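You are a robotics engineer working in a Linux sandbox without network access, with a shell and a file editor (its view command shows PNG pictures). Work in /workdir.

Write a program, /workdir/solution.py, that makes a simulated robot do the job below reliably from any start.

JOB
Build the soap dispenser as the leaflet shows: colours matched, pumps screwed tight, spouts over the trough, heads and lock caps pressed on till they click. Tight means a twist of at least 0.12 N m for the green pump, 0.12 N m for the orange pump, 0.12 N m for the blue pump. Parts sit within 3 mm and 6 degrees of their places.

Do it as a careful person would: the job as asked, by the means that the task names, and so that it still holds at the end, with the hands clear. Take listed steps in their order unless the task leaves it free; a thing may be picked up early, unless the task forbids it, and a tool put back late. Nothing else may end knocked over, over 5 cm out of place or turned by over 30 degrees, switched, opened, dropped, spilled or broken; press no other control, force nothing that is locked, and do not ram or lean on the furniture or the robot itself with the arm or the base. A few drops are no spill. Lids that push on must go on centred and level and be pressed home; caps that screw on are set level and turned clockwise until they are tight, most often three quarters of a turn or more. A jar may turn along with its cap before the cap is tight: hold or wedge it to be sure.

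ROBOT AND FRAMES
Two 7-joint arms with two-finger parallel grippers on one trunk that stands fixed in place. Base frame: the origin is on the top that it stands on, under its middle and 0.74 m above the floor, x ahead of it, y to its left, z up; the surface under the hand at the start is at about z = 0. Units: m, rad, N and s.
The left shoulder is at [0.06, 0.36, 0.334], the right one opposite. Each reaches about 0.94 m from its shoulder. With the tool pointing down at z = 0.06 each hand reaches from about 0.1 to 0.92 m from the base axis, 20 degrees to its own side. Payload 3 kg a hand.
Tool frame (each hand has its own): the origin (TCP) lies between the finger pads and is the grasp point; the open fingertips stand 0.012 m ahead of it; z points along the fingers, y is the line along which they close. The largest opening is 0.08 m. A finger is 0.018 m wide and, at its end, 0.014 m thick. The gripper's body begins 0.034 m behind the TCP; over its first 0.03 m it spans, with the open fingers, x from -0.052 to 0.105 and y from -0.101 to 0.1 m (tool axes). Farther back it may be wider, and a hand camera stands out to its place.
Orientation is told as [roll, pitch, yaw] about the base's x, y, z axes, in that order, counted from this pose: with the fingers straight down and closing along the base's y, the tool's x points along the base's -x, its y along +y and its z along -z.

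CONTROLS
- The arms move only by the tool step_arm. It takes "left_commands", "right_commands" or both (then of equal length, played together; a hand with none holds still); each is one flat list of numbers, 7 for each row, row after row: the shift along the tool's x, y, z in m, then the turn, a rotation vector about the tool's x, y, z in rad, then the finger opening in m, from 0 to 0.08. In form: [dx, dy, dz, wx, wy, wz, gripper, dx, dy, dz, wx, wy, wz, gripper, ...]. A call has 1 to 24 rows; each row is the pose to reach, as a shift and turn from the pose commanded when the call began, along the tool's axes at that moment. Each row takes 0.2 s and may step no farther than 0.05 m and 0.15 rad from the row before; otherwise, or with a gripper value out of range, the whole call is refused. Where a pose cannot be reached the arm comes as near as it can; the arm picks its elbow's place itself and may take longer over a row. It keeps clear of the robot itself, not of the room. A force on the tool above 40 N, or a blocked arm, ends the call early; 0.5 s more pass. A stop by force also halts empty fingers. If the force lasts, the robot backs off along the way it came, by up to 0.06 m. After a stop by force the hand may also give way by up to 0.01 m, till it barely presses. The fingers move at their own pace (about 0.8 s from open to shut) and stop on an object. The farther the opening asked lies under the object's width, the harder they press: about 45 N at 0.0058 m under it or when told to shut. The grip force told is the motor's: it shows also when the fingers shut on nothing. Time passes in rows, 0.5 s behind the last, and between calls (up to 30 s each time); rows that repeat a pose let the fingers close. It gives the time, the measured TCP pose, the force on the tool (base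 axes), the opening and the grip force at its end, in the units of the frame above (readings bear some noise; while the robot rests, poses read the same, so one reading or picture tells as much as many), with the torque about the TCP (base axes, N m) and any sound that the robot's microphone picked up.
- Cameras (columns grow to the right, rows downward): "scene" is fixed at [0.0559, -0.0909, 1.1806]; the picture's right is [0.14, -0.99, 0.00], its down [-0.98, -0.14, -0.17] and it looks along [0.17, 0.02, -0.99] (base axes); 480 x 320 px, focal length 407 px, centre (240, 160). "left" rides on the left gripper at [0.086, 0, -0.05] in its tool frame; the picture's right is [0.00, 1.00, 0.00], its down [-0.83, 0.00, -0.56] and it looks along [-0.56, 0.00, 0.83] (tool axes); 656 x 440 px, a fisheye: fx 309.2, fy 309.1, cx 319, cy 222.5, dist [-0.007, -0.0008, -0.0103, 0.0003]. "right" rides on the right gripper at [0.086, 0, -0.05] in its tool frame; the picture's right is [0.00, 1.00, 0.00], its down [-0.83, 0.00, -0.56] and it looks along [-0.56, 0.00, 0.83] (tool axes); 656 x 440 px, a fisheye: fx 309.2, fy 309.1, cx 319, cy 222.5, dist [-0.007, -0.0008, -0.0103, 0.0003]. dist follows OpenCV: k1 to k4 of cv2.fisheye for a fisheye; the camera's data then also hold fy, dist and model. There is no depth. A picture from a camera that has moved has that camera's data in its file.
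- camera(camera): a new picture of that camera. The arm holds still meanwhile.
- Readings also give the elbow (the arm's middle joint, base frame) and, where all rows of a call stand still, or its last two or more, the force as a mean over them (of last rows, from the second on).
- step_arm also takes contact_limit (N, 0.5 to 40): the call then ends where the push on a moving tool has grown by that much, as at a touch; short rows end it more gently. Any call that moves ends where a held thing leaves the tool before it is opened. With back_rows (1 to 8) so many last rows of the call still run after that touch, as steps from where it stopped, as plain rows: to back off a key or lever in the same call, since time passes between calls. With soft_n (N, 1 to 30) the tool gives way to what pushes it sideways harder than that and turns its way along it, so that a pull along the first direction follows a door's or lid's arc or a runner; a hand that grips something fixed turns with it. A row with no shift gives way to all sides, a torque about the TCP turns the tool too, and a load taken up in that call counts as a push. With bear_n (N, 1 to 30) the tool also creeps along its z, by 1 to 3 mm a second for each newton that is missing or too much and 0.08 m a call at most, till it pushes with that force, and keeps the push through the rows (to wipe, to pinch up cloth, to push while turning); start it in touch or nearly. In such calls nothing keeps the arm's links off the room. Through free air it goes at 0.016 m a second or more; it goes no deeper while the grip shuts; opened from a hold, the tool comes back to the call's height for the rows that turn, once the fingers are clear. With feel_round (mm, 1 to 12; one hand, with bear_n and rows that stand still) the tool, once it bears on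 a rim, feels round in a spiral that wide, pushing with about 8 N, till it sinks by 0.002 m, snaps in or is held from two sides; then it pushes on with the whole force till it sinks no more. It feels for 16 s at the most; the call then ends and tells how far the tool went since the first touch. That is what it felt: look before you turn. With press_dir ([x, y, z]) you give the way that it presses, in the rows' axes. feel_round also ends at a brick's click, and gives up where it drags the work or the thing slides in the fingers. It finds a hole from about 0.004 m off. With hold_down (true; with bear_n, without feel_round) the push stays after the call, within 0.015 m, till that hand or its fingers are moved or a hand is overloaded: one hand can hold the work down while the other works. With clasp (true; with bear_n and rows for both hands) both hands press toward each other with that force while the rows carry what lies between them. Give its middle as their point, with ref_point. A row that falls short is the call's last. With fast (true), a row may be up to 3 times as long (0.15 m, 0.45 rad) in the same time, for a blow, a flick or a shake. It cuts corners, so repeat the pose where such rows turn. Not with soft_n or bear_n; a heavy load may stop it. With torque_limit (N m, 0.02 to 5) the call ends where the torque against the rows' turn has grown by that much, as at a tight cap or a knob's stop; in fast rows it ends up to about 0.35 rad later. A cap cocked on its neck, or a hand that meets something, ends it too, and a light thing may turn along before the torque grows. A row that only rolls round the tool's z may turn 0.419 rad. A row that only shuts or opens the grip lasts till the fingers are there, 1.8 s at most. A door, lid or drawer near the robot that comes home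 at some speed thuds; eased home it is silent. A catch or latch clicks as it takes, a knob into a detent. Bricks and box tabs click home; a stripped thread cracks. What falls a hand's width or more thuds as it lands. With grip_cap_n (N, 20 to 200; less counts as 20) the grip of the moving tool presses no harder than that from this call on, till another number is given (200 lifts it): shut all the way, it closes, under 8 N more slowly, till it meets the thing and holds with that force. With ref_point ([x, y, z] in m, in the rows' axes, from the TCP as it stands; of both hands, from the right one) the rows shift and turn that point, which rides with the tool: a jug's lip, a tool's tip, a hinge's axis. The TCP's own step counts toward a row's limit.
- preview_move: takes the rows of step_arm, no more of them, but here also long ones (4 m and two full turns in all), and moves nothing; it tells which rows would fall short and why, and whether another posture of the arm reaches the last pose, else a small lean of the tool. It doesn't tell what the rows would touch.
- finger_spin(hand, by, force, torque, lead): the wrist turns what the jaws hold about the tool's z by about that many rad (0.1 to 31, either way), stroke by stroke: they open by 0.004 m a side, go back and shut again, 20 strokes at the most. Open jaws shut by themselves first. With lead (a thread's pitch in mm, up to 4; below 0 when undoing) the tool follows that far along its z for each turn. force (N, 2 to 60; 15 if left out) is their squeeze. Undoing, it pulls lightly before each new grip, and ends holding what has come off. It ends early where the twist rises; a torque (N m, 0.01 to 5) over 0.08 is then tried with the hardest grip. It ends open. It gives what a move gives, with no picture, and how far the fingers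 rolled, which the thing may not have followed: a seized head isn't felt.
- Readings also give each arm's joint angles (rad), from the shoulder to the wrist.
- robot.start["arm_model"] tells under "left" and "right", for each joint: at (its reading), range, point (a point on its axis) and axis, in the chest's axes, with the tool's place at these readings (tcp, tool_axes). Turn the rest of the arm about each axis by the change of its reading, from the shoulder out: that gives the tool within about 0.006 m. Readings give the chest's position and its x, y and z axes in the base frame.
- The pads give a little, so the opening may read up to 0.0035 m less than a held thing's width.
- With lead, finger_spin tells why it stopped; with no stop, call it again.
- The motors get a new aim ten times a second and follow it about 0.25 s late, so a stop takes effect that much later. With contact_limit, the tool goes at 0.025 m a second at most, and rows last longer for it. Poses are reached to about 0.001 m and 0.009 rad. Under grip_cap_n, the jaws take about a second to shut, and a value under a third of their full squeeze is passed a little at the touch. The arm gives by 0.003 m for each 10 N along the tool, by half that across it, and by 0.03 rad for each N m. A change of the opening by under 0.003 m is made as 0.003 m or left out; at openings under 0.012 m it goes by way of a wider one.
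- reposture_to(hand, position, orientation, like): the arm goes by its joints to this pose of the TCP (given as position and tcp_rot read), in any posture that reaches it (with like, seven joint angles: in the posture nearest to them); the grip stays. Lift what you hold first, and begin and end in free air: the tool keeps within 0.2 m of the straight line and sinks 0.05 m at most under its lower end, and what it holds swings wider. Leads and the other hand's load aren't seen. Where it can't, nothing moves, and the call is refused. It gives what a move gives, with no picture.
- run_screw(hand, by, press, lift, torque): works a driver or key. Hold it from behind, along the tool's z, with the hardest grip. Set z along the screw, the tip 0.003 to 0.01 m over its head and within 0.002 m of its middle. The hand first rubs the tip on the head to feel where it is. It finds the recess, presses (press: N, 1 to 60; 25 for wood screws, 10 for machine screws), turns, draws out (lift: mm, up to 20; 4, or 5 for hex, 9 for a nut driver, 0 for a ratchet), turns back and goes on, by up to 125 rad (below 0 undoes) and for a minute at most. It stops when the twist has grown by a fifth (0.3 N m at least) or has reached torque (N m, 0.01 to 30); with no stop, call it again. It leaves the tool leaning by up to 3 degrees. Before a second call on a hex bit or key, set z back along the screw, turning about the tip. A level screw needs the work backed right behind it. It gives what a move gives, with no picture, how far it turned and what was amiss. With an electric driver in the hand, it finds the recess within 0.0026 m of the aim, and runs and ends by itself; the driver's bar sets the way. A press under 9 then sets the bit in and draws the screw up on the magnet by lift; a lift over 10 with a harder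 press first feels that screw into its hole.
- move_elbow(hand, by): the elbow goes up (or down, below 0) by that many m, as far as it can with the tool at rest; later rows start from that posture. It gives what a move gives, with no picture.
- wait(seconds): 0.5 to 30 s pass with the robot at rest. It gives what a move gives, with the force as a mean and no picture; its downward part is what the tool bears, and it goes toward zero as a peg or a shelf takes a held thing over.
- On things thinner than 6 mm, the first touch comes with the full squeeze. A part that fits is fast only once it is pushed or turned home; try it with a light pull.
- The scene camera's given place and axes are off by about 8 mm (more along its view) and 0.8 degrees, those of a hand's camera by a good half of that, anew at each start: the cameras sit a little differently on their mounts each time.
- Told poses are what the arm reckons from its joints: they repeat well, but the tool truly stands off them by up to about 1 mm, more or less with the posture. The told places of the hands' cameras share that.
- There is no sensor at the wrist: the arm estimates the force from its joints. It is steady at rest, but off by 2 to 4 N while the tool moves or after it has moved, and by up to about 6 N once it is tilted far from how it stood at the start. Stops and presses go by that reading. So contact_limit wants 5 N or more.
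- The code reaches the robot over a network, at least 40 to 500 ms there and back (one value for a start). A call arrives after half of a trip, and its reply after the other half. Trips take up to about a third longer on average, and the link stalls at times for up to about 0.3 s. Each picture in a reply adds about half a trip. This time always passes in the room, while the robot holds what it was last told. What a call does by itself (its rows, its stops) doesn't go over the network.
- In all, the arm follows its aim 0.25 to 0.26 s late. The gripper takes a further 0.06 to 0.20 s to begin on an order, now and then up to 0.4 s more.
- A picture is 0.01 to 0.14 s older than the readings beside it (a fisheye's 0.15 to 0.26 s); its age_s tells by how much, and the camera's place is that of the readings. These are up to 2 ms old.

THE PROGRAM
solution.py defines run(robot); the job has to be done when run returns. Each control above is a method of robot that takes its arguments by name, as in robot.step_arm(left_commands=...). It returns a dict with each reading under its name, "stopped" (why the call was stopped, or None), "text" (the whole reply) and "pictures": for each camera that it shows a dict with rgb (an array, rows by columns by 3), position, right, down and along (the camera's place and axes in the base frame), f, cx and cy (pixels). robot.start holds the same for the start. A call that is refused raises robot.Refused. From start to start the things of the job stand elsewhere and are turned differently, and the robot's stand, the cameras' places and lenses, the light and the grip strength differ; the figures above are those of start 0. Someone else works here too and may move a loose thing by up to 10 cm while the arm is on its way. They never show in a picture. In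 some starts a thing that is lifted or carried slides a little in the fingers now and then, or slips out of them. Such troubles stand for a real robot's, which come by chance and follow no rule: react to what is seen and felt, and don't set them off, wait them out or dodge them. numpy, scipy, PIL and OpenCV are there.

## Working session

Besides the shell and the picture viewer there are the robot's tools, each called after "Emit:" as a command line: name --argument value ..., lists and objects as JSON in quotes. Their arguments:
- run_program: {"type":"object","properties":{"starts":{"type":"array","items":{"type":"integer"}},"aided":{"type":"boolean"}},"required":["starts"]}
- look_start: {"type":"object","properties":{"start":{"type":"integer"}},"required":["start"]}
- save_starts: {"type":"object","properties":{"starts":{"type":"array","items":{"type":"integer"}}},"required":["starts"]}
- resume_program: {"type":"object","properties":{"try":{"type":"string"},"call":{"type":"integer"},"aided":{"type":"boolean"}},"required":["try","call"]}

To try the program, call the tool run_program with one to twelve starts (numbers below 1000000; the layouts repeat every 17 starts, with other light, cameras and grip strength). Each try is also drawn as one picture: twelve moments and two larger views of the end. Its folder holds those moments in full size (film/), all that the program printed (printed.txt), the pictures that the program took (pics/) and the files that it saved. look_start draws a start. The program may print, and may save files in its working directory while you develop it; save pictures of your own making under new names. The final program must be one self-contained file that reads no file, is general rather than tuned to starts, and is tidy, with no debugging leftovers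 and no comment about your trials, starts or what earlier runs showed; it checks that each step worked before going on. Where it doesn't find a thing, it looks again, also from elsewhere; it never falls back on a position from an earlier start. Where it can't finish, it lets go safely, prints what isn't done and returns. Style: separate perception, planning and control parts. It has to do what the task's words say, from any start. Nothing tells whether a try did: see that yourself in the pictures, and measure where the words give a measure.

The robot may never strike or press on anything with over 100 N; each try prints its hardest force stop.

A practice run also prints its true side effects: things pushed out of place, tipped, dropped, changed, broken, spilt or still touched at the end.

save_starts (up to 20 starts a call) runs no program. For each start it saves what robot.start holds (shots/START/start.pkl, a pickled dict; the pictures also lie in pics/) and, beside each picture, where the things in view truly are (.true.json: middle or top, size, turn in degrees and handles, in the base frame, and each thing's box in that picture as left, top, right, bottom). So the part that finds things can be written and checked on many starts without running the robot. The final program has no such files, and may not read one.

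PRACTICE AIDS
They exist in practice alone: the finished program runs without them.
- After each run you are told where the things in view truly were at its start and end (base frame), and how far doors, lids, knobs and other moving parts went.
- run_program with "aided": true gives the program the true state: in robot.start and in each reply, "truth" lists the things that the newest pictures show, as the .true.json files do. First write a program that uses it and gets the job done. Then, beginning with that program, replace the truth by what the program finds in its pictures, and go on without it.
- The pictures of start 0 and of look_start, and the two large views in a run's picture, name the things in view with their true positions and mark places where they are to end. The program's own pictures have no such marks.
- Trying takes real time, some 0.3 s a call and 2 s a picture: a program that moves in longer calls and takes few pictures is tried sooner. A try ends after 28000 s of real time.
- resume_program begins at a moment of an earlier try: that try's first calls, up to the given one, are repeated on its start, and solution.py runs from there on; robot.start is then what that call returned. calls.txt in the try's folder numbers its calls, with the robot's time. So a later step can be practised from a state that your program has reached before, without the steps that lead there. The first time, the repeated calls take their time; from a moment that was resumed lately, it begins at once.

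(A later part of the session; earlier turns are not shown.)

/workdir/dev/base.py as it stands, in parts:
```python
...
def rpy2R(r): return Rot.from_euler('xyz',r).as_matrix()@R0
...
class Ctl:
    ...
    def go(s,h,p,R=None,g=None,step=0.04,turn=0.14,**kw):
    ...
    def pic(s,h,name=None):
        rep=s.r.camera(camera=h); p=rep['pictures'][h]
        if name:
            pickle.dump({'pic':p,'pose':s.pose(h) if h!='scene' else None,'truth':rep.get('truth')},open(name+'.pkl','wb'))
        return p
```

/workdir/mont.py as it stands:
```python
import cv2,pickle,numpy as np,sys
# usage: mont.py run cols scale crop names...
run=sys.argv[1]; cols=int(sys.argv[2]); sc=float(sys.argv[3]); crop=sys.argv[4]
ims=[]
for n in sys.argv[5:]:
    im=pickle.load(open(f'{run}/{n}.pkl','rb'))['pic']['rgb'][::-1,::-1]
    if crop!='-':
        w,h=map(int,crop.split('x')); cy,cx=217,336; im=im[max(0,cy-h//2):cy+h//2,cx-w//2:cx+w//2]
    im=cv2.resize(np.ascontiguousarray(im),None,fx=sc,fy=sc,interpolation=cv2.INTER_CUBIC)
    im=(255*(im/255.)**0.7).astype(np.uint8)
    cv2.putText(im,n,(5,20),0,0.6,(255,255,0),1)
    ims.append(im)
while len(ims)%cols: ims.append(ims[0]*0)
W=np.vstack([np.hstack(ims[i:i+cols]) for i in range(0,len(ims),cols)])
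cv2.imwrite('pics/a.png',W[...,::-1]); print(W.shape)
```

```bash
cd /workdir; cat runs/005_start0/printed.txt | cut -c1-900 | head -60
```

```text
{'stopped': None, 'text': 'every row is in reach', 'every row is in reach': '', 'pictures': {}}
0.34 0 every row is in reach
0.34 1.57 every row is in reach
0.3 0 left hand would fall short: row 1, 2, 3 (row 1: the arm would meet the robot's body; short by 0.015 m and 0.0 rad; another posture of the arm reaches the last pose)
0.3 1.57 left hand would fall short: row 1, 2, 3 (row 1: the arm would meet the robot's body; short by 0.02 m and 0.192 rad; another posture of the arm reaches the last pose)
0.26 0 left hand would fall short: row 1, 2, 3 (row 1: joint 4 at its end (1 is at the shoulder); short by 0.046 m and 0.0 rad; no clear posture reaches the last pose from here; it does with the tool turned by [-0.192, 0.192, 0.0] rad about the base axes)
0.26 1.57 left hand would fall short: row 1, 2, 3 (row 1: joint 4 at its end (1 is at the shoulder); short by 0.046 m and 0.367 rad; no clear posture reaches the last pose from here; it does with the tool turned by [-0.192, 0.192, 0.0] rad about the base axes)
0.23 0 left hand would fall short: row 1, 2, 3 (row 1: the arm would meet the robot's body; short by 0.074 m and 0.0 rad; no clear posture reaches the last pose from here; it does with the tool turned by [0.0, 0.524, 0.0] rad about the base axes)
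0.23 1.57 left hand would fall short: row 1, 2, 3 (row 1: the arm would meet the robot's body; short by 0.07 m and 0.524 rad; no clear posture reaches the last pose from here; it does with the tool turned by [0.0, 0.524, 0.0] rad about the base axes)
0.2 0 left hand would fall short: row 1, 2, 3 (row 1: the arm would meet the robot's body; short by 0.103 m and 0.0 rad; no clear posture reaches the last pose from here)
0.2 1.57 left hand would fall short: row 1, 2, 3 (row 1: the arm would meet the robot's body; short by 0.108 m and 0.698 rad; no clear posture reaches the last pose from here)
left hand would fall short: row 1, 2 (row 1: the arm would meet the robot's body; short by 0.193 m and 0.0 rad; no clear posture reaches the last pose from here)
right hand would fall short: row 1, 2, 3 (row 1: the arm would meet the other arm; short by 0.103 m and 0.0 rad; no clear posture reaches the last pose from here)
right hand would fall short: row 2, 3 (row 2: the arm would meet the robot's body; short by 0.11 m and 0.0 rad; no clear posture reaches the last pose from here)
stopped stopped in row 4 (left hand): the arm was blocked (forearm on something outside); the commanded pose is now the measured one
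clock: 6.8
left_position: [0.2862, 0.3636, 0.2604]
left_tcp_rot: [0.012, 0.003, 0.012]
left_contact_force: [0.2, -0.3, 1.6]
left_torque: [0.04, -0.07, 0.05]
left_gripper_width: 0.08
left_gripper_force: 0.1
left_joint angles: [0.586, -1.288, -0.66, 3.053, -0.656, 1.368, 0.545]
left_elbow: [-0.15, 0.5599, 0.485]
left hand out of reach, approached as far as the arm can: row 4 (row 4: the arm would meet the robot's body; short by 0.008 m and 0.0 rad)
right_position: [0.444, -0.4408, 0.3245]
right_tcp_rot: [0.0, 0.0, 0.0]
right_contact_force: [1.2, 0.4, -0.3]
right_torque: [0.0, 0.15, 0.09]
right_gripper_width: 0.08
right_gripper_force: 0.1
right_joint angles: [-0.23, -0.469, 0.023, 2.566, 0.01, 1.044, -0.216]
right_elbow: [-0.0071, -0.342, 0.6528]
left joints allow a turn about the tool's z of: [0.175, -1.396]
the left forearm leant on something, up to 245 N
chest position: [0.0002, -0.0, 0.3342]
chest axes: [[1.0, 0.0002, -0.0001], [-0.0002, 1.0, 0.0001], [0.0001, -0.0001, 1.0]]
hardest press of base, trunk or arm so far: 245 N
stops so far: 1
stopped in row 4 (left hand): the arm was blocked (forearm on something outside); the commanded pose is now the measured one
refused it found no way there; nothing moved
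```

```bash
cd /workdir; cat > dev/e4.py <<'E'
CAM=np.array([0.086,0,-0.05])
def run(robot):
    c=Ctl(robot)
    R=rpy2R([0,0.6,0])
    for h,sg in(('left',1),('right',-1)):
        p=c.cmd[h][0].copy(); p[2]=0.40; c.go(h,p)
    order=(('left',1),('right',-1)) if c.cmd['left'][0][1]<-c.cmd['right'][0][1] else (('right',-1),('left',1))
    for h,sg in order:
        c.go(h,[0.42,0.3*sg,0.40])
    for h,sg in order:
        r=c.go(h,[0.34,0.3*sg,0.38],R); print(h,r[h+'_joint angles'],r[h+'_elbow']); c.pic(h,h+'0')
        r=c.go(h,[0.34,0.3*sg,0.38],Rot.from_euler('z',0.5*sg).as_matrix()@rpy2R([0.4*sg,0.5,0])); print(h,r[h+'_joint angles'],r[h+'_elbow']); c.pic(h,h+'1')
        r=c.go(h,[0.34,0.03*sg,0.30],R); print(h,r[h+'_joint angles'],r[h+'_elbow']); c.pic(h,h+'2')
        c.go(h,[0.36,0.3*sg,0.38],R)
    c.pic('scene','scene')
E
cat dev/base.py dev/e4.py > solution.py
cat > k0.py <<'E'
import numpy as np,pickle
a=[0,0,0,0.0825,-0.0825,0,0.088]; d=[0.333,0,0.316,0,0.384,0,0]; al=[0,-np.pi/2,np.pi/2,np.pi/2,-np.pi/2,np.pi/2,np.pi/2]
def fk(q):
    T=np.eye(4);o=[]
    for i in range(7):
        ca,sa,c,s=np.cos(al[i]),np.sin(al[i]),np.cos(q[i]),np.sin(q[i])
        T=T@np.array([[c,-s,0,a[i]],[s*ca,c*ca,-sa,-d[i]*sa],[s*sa,c*sa,ca,d[i]*ca],[0,0,0,1]]);o.append(T)
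    return o
for i in (0,1,5,9):
  s=pickle.load(open(f'shots/{i}/start.pkl','rb'))
  for h,sg in(('left',-1),('right',1)):
    r=np.array(s['arm_model'][h]['at'])
    q=np.array([sg*r[0],r[1],sg*r[2],-r[3],sg*r[4],np.pi-r[5],sg*r[6]+np.pi/4])
    o=fk(q); T=o[-1]
    print(h,(T@[0,0,0.207,1])[:3]+[0.06,-sg*0.36,0.001]-s[h+'_position'],T[:3,0].round(3),o[3][:3,3]+[0.06,-sg*.36,0.001]-s[h+'_elbow'], s['arm_model'][h]['range'][6])
E
python3 k0.py
```

```text
left [-4.49569314e-05 -1.82733764e-04 -2.10265981e-04] [ 0.707 -0.707  0.   ] [ 4.03091150e-04 -2.66534747e-04 -7.64529361e-05] [-3.64774, 2.07694]
right [-1.23212995e-04 -1.73027137e-04 -1.47124225e-05] [ 0.707 -0.707  0.001] [ 0.00057194 -0.00022314  0.00023949] [-3.64774, 2.07694]
left [-6.60550965e-05 -1.61989939e-04 -2.41703390e-05] [ 0.707 -0.708 -0.   ] [-1.36477624e-06  1.20565058e-04  1.56361580e-05] [-3.64774, 2.07694]
right [-1.90442386e-05 -2.98621529e-06 -1.52350651e-04] [ 0.707 -0.707  0.   ] [ 5.07008658e-05 -1.40517620e-04 -9.53586672e-05] [-3.64774, 2.07694]
left [-9.07211713e-05 -1.25922568e-04  3.30193981e-05] [ 0.707 -0.707  0.001] [-2.13181015e-05 -1.56357842e-04 -3.18734750e-04] [-3.64774, 2.07694]
right [ 9.67737353e-05 -8.44988669e-05 -1.89973951e-04] [ 0.707 -0.707 -0.   ] [-2.04382196e-04 -7.34274430e-05  2.05903304e-04] [-3.64774, 2.07694]
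left [ 4.99005035e-05 -4.52658647e-05  6.50009815e-05] [ 0.707 -0.708  0.   ] [-2.41536864e-05  5.74021289e-04  2.47638430e-04] [-3.64774, 2.07694]
right [ 1.88713623e-04  1.47122846e-04 -5.81219999e-06] [ 0.707 -0.707 -0.   ] [-0.00019793 -0.00032827 -0.00072699] [-3.64774, 2.07694]
```

Emit:
run_program --starts '[1,8]' --aided true

```text
start 1: the program ran to its end; ended at 29 s after 19 calls; force stops 0; side effects: none; picture: runs/006_start1/film.png
truly, at the start (base frame, m): dispenser stand middle [0.262, 0.3, 0.054], turned -90.0 degrees; green square bottle middle [0.29, 0.499, 0.051], turned -82.0 degrees; green name plate middle [0.159, 0.501, 0.022], turned -88.0 degrees; orange square bottle middle [0.067, 0.619, 0.051], turned 82.0 degrees; orange name plate middle [0.158, 0.571, 0.022], turned -88.0 degrees; blue square bottle middle [0.334, 0.579, 0.051], turned -34.0 degrees; blue name plate middle [0.156, 0.641, 0.022], turned -88.0 degrees; lock bar middle [0.404, 0.255, 0.015], turned -94.0 degrees; drip trough middle [0.227, 0.612, 0.009], turned 94.0 degrees; green pump middle [0.309, -0.079, 0.076], turned -97.0 degrees; green pump head middle [0.026, 0.176, 0.01], turned 179.0 degrees; orange pump middle [0.327, 0.06, 0.076], turned -97.0 degrees; orange pump head middle [0.151, 0.123, 0.01], turned -7.0 degrees; blue pump middle [0.318, -0.009, 0.076], turned -97.0 degrees; blue pump head middle [0.456, -0.018, 0.01], turned -132.0 degrees; lock cap middle [0.398, 0.455, 0.01], turned -175.0 degrees
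truly, at the end (base frame, m): dispenser stand middle [0.262, 0.3, 0.054], turned -90.0 degrees; green square bottle middle [0.29, 0.499, 0.051], turned -82.0 degrees; green name plate middle [0.159, 0.501, 0.022], turned -88.0 degrees; orange square bottle middle [0.067, 0.619, 0.051], turned 82.0 degrees; orange name plate middle [0.158, 0.571, 0.022], turned -88.0 degrees; blue square bottle middle [0.334, 0.579, 0.051], turned -34.0 degrees; blue name plate middle [0.156, 0.641, 0.022], turned -88.0 degrees; lock bar middle [0.404, 0.255, 0.015], turned -94.0 degrees; drip trough middle [0.227, 0.612, 0.009], turned 94.0 degrees; green pump middle [0.309, -0.079, 0.076], turned -97.0 degrees; green pump head middle [0.026, 0.176, 0.01], turned 179.0 degrees; orange pump middle [0.327, 0.06, 0.076], turned -97.0 degrees; orange pump head middle [0.151, 0.123, 0.01], turned -7.0 degrees; blue pump middle [0.318, -0.009, 0.076], turned -97.0 degrees; blue pump head middle [0.456, -0.018, 0.01], turned -132.0 degrees; lock cap middle [0.398, 0.455, 0.01], turned -175.0 degrees
right [0.456, -0.459, -0.269, 2.363, 0.021, 1.81, 0.246] [0.0081, -0.41, 0.6528]
right [0.414, -0.421, -0.175, 2.342, -0.04, 1.843, 0.677] [0.015, -0.3949, 0.6559]
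right [0.644, -0.03, 0.056, 2.176, 0.372, 1.487, 0.572] [0.1151, -0.313, 0.6521]
left [-0.325, -0.483, 0.405, 2.356, 0.182, 1.84, -0.023] [-0.0049, 0.3041, 0.6491]
left [-0.394, -0.487, 0.529, 2.339, 0.113, 1.855, 0.405] [-0.002, 0.289, 0.6471]
left [-0.175, -0.049, 0.866, 2.175, 0.4, 1.497, 0.545] [0.1081, 0.3051, 0.6518]

start 8: the program ran to its end; ended at 23 s after 19 calls; force stops 0; side effects: none; picture: runs/006_start8/film.png
truly, at the start (base frame, m): dispenser stand middle [0.285, -0.265, 0.054], turned -96.0 degrees; green square bottle middle [0.468, -0.093, 0.051], turned 82.0 degrees; green name plate middle [0.265, 0.014, 0.022], turned -101.0 degrees; orange square bottle middle [0.569, 0.103, 0.051], turned 46.0 degrees; orange name plate middle [0.278, 0.082, 0.022], turned -101.0 degrees; blue square bottle middle [0.368, 0.181, 0.051], turned -99.0 degrees; blue name plate middle [0.291, 0.151, 0.022], turned -101.0 degrees; lock bar middle [0.455, -0.261, 0.015], turned -91.0 degrees; drip trough middle [0.48, 0.012, 0.009], turned 174.0 degrees; green pump middle [0.401, -0.637, 0.076], turned -85.0 degrees; green pump head middle [0.113, -0.55, 0.01], turned 47.0 degrees; orange pump middle [0.389, -0.498, 0.076], turned -85.0 degrees; orange pump head middle [0.165, -0.72, 0.01], turned -65.0 degrees; blue pump middle [0.395, -0.567, 0.076], turned -85.0 degrees; blue pump head middle [0.107, -0.22, 0.01], turned -156.0 degrees; lock cap middle [0.391, -0.359, 0.01], turned -69.0 degrees
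truly, at the end (base frame, m): dispenser stand middle [0.285, -0.265, 0.054], turned -96.0 degrees; green square bottle middle [0.468, -0.093, 0.051], turned 82.0 degrees; green name plate middle [0.265, 0.014, 0.022], turned -101.0 degrees; orange square bottle middle [0.569, 0.103, 0.051], turned 46.0 degrees; orange name plate middle [0.278, 0.082, 0.022], turned -101.0 degrees; blue square bottle middle [0.368, 0.181, 0.051], turned -99.0 degrees; blue name plate middle [0.291, 0.151, 0.022], turned -101.0 degrees; lock bar middle [0.455, -0.261, 0.015], turned -91.0 degrees; drip trough middle [0.48, 0.012, 0.009], turned 174.0 degrees; green pump middle [0.401, -0.637, 0.076], turned -85.0 degrees; green pump head middle [0.113, -0.55, 0.01], turned 47.0 degrees; orange pump middle [0.389, -0.498, 0.076], turned -85.0 degrees; orange pump head middle [0.165, -0.72, 0.01], turned -65.0 degrees; blue pump middle [0.395, -0.567, 0.076], turned -85.0 degrees; blue pump head middle [0.107, -0.22, 0.01], turned -156.0 degrees; lock cap middle [0.391, -0.359, 0.01], turned -69.0 degrees
left [0.347, -0.45, -0.175, 2.365, 0.042, 1.808, 0.209] [0.0041, 0.3949, 0.6541]
left [0.283, -0.415, -0.061, 2.342, -0.016, 1.841, 0.639] [0.012, 0.3792, 0.656]
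left [0.524, -0.033, 0.176, 2.18, 0.377, 1.485, 0.567] [0.114, 0.312, 0.653]
right [-0.304, -0.482, 0.387, 2.358, 0.175, 1.838, -0.016] [-0.006, -0.3069, 0.6499]
right [-0.372, -0.483, 0.508, 2.342, 0.11, 1.852, 0.412] [-0.0029, -0.292, 0.6471]
right [-0.159, -0.042, 0.85, 2.171, 0.396, 1.503, 0.552] [0.1109, -0.3049, 0.6521]
```

```bash
cd /workdir; python3 mont.py runs/006_start1 3 1 - left1 left0 left2 right2 right0 right1; cp pics/a.png pics/b.png;  python3 mont.py runs/006_start8 3 1 - left1 left0 right1; python3 -c "
import cv2,numpy as np
cv2.imwrite('pics/a.png',np.vstack([cv2.imread('pics/b.png'),cv2.imread('pics/a.png')]))"
```

```text
(880, 1968, 3)
(440, 1968, 3)
```

View /workdir/pics/a.png

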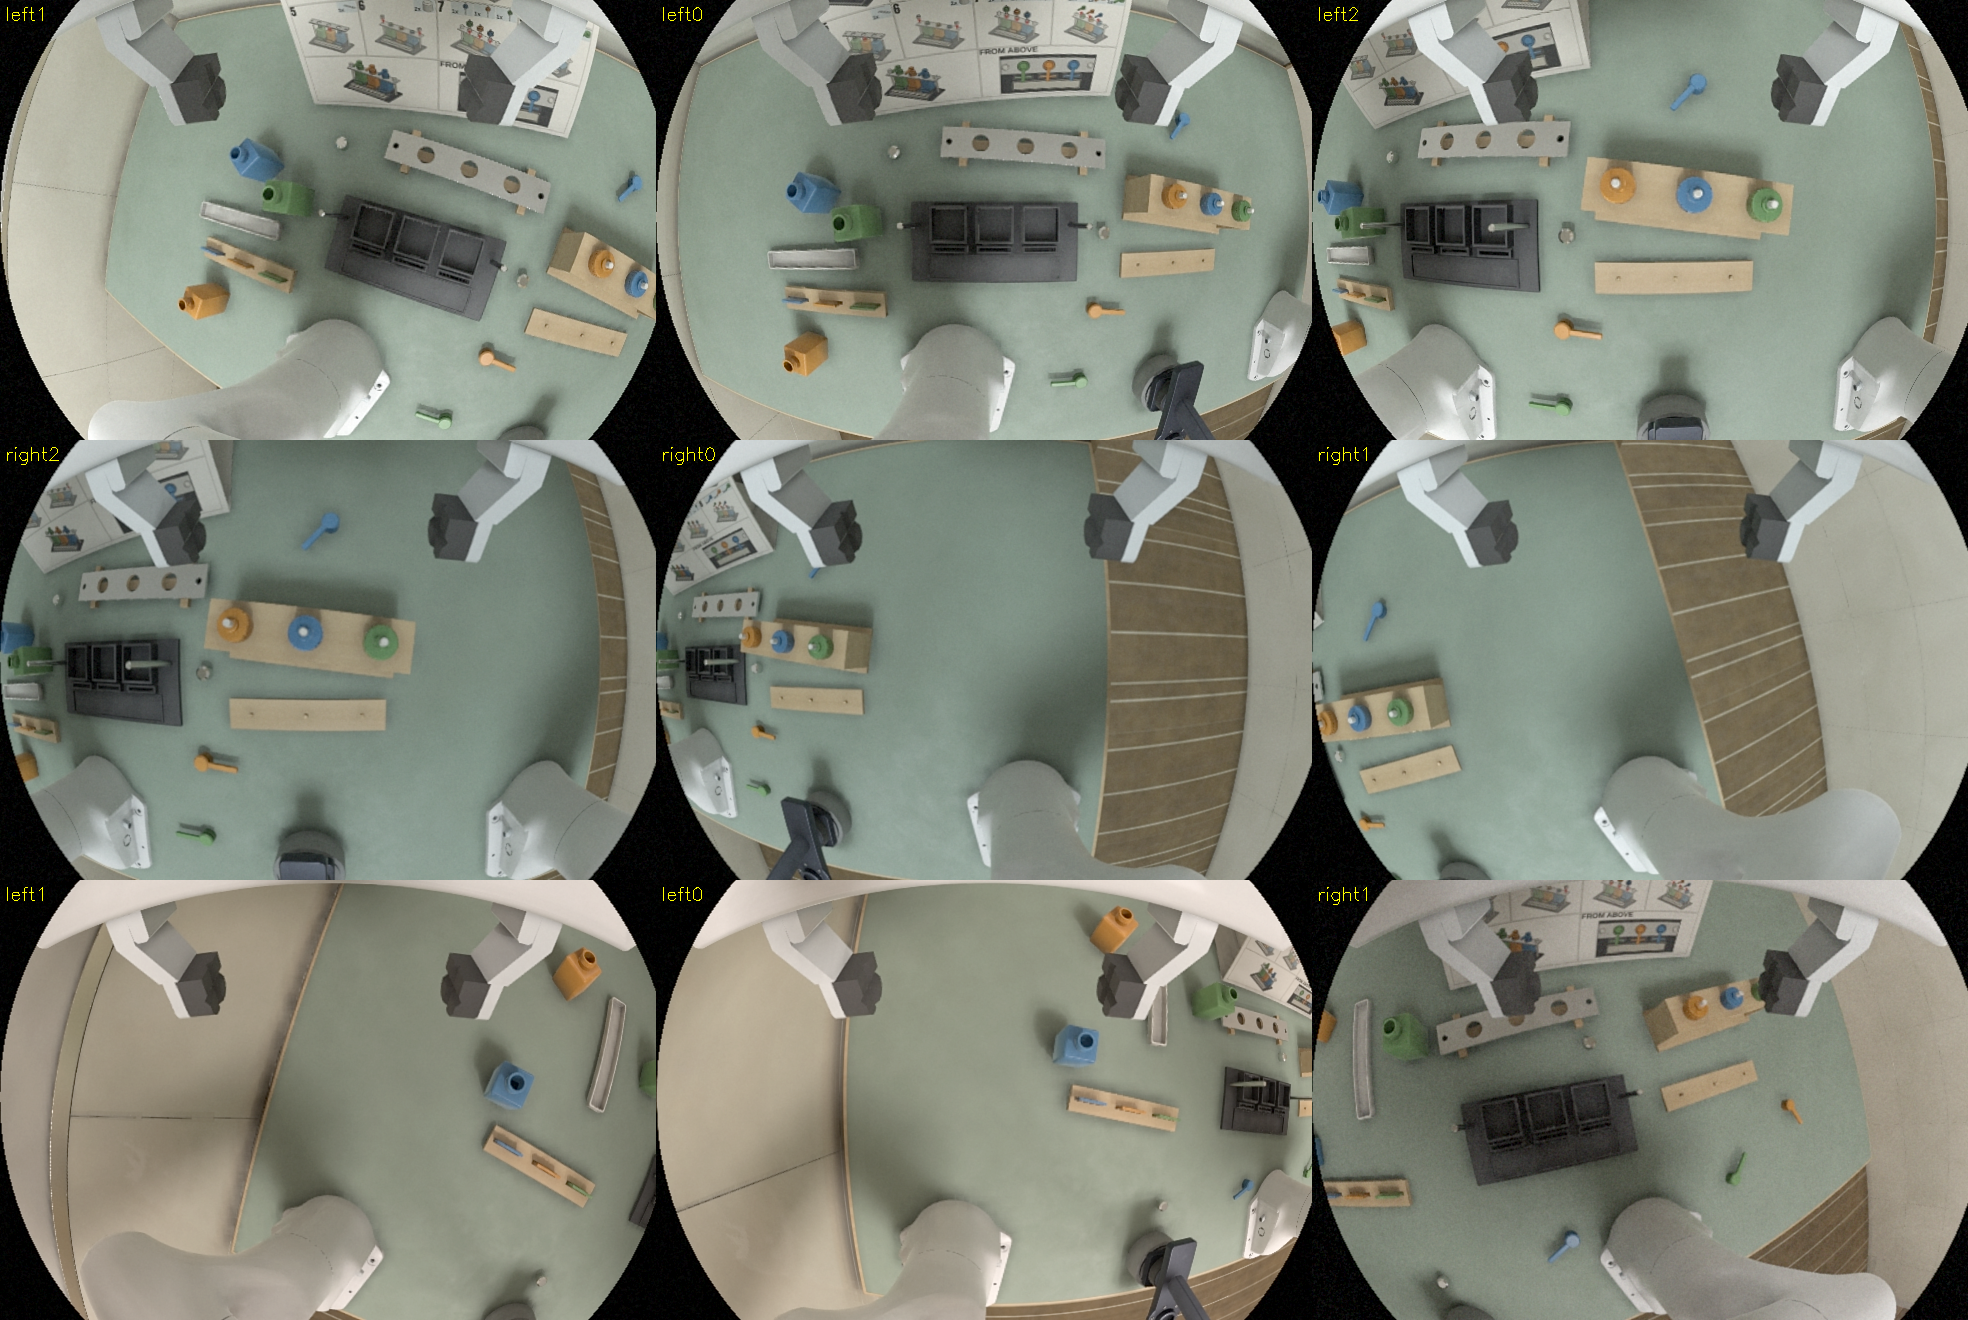

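```bash
cd /workdir; sed -i 's/ print(h,r\[h+._joint angles.\],r\[h+._elbow.\]);//' dev/e4.py; cat dev/base.py dev/e4.py > solution.py; python3 -c "
import pickle
for n in ('left0','right2','scene'):
  t=pickle.load(open(f'runs/006_start1/{n}.pkl','rb'))['truth']
  print(type(t),len(t),[ (x['name'],x['centre']) for x in t if 'cap' in x['name']], t[0])"
```

```text
<class 'list'> 16 [('lock cap', [0.398, 0.455, 0.01])] {'name': 'dispenser stand', 'centre': [0.262, 0.3, 0.054], 'size': [0.252, 0.121, 0.107], 'yaw': -90.0, 'tilt': 0, 'foot_top_z': [0.0, 0.107]}
<class 'list'> 16 [('lock cap', [0.398, 0.455, 0.01])] {'name': 'dispenser stand', 'centre': [0.262, 0.3, 0.054], 'size': [0.252, 0.121, 0.107], 'yaw': -90.0, 'tilt': 0, 'foot_top_z': [0.0, 0.107]}
<class 'list'> 16 [('lock cap', [0.398, 0.455, 0.01])] {'name': 'dispenser stand', 'centre': [0.262, 0.3, 0.054], 'size': [0.252, 0.121, 0.107], 'yaw': -90.0, 'tilt': 0, 'foot_top_z': [0.0, 0.107]}
```

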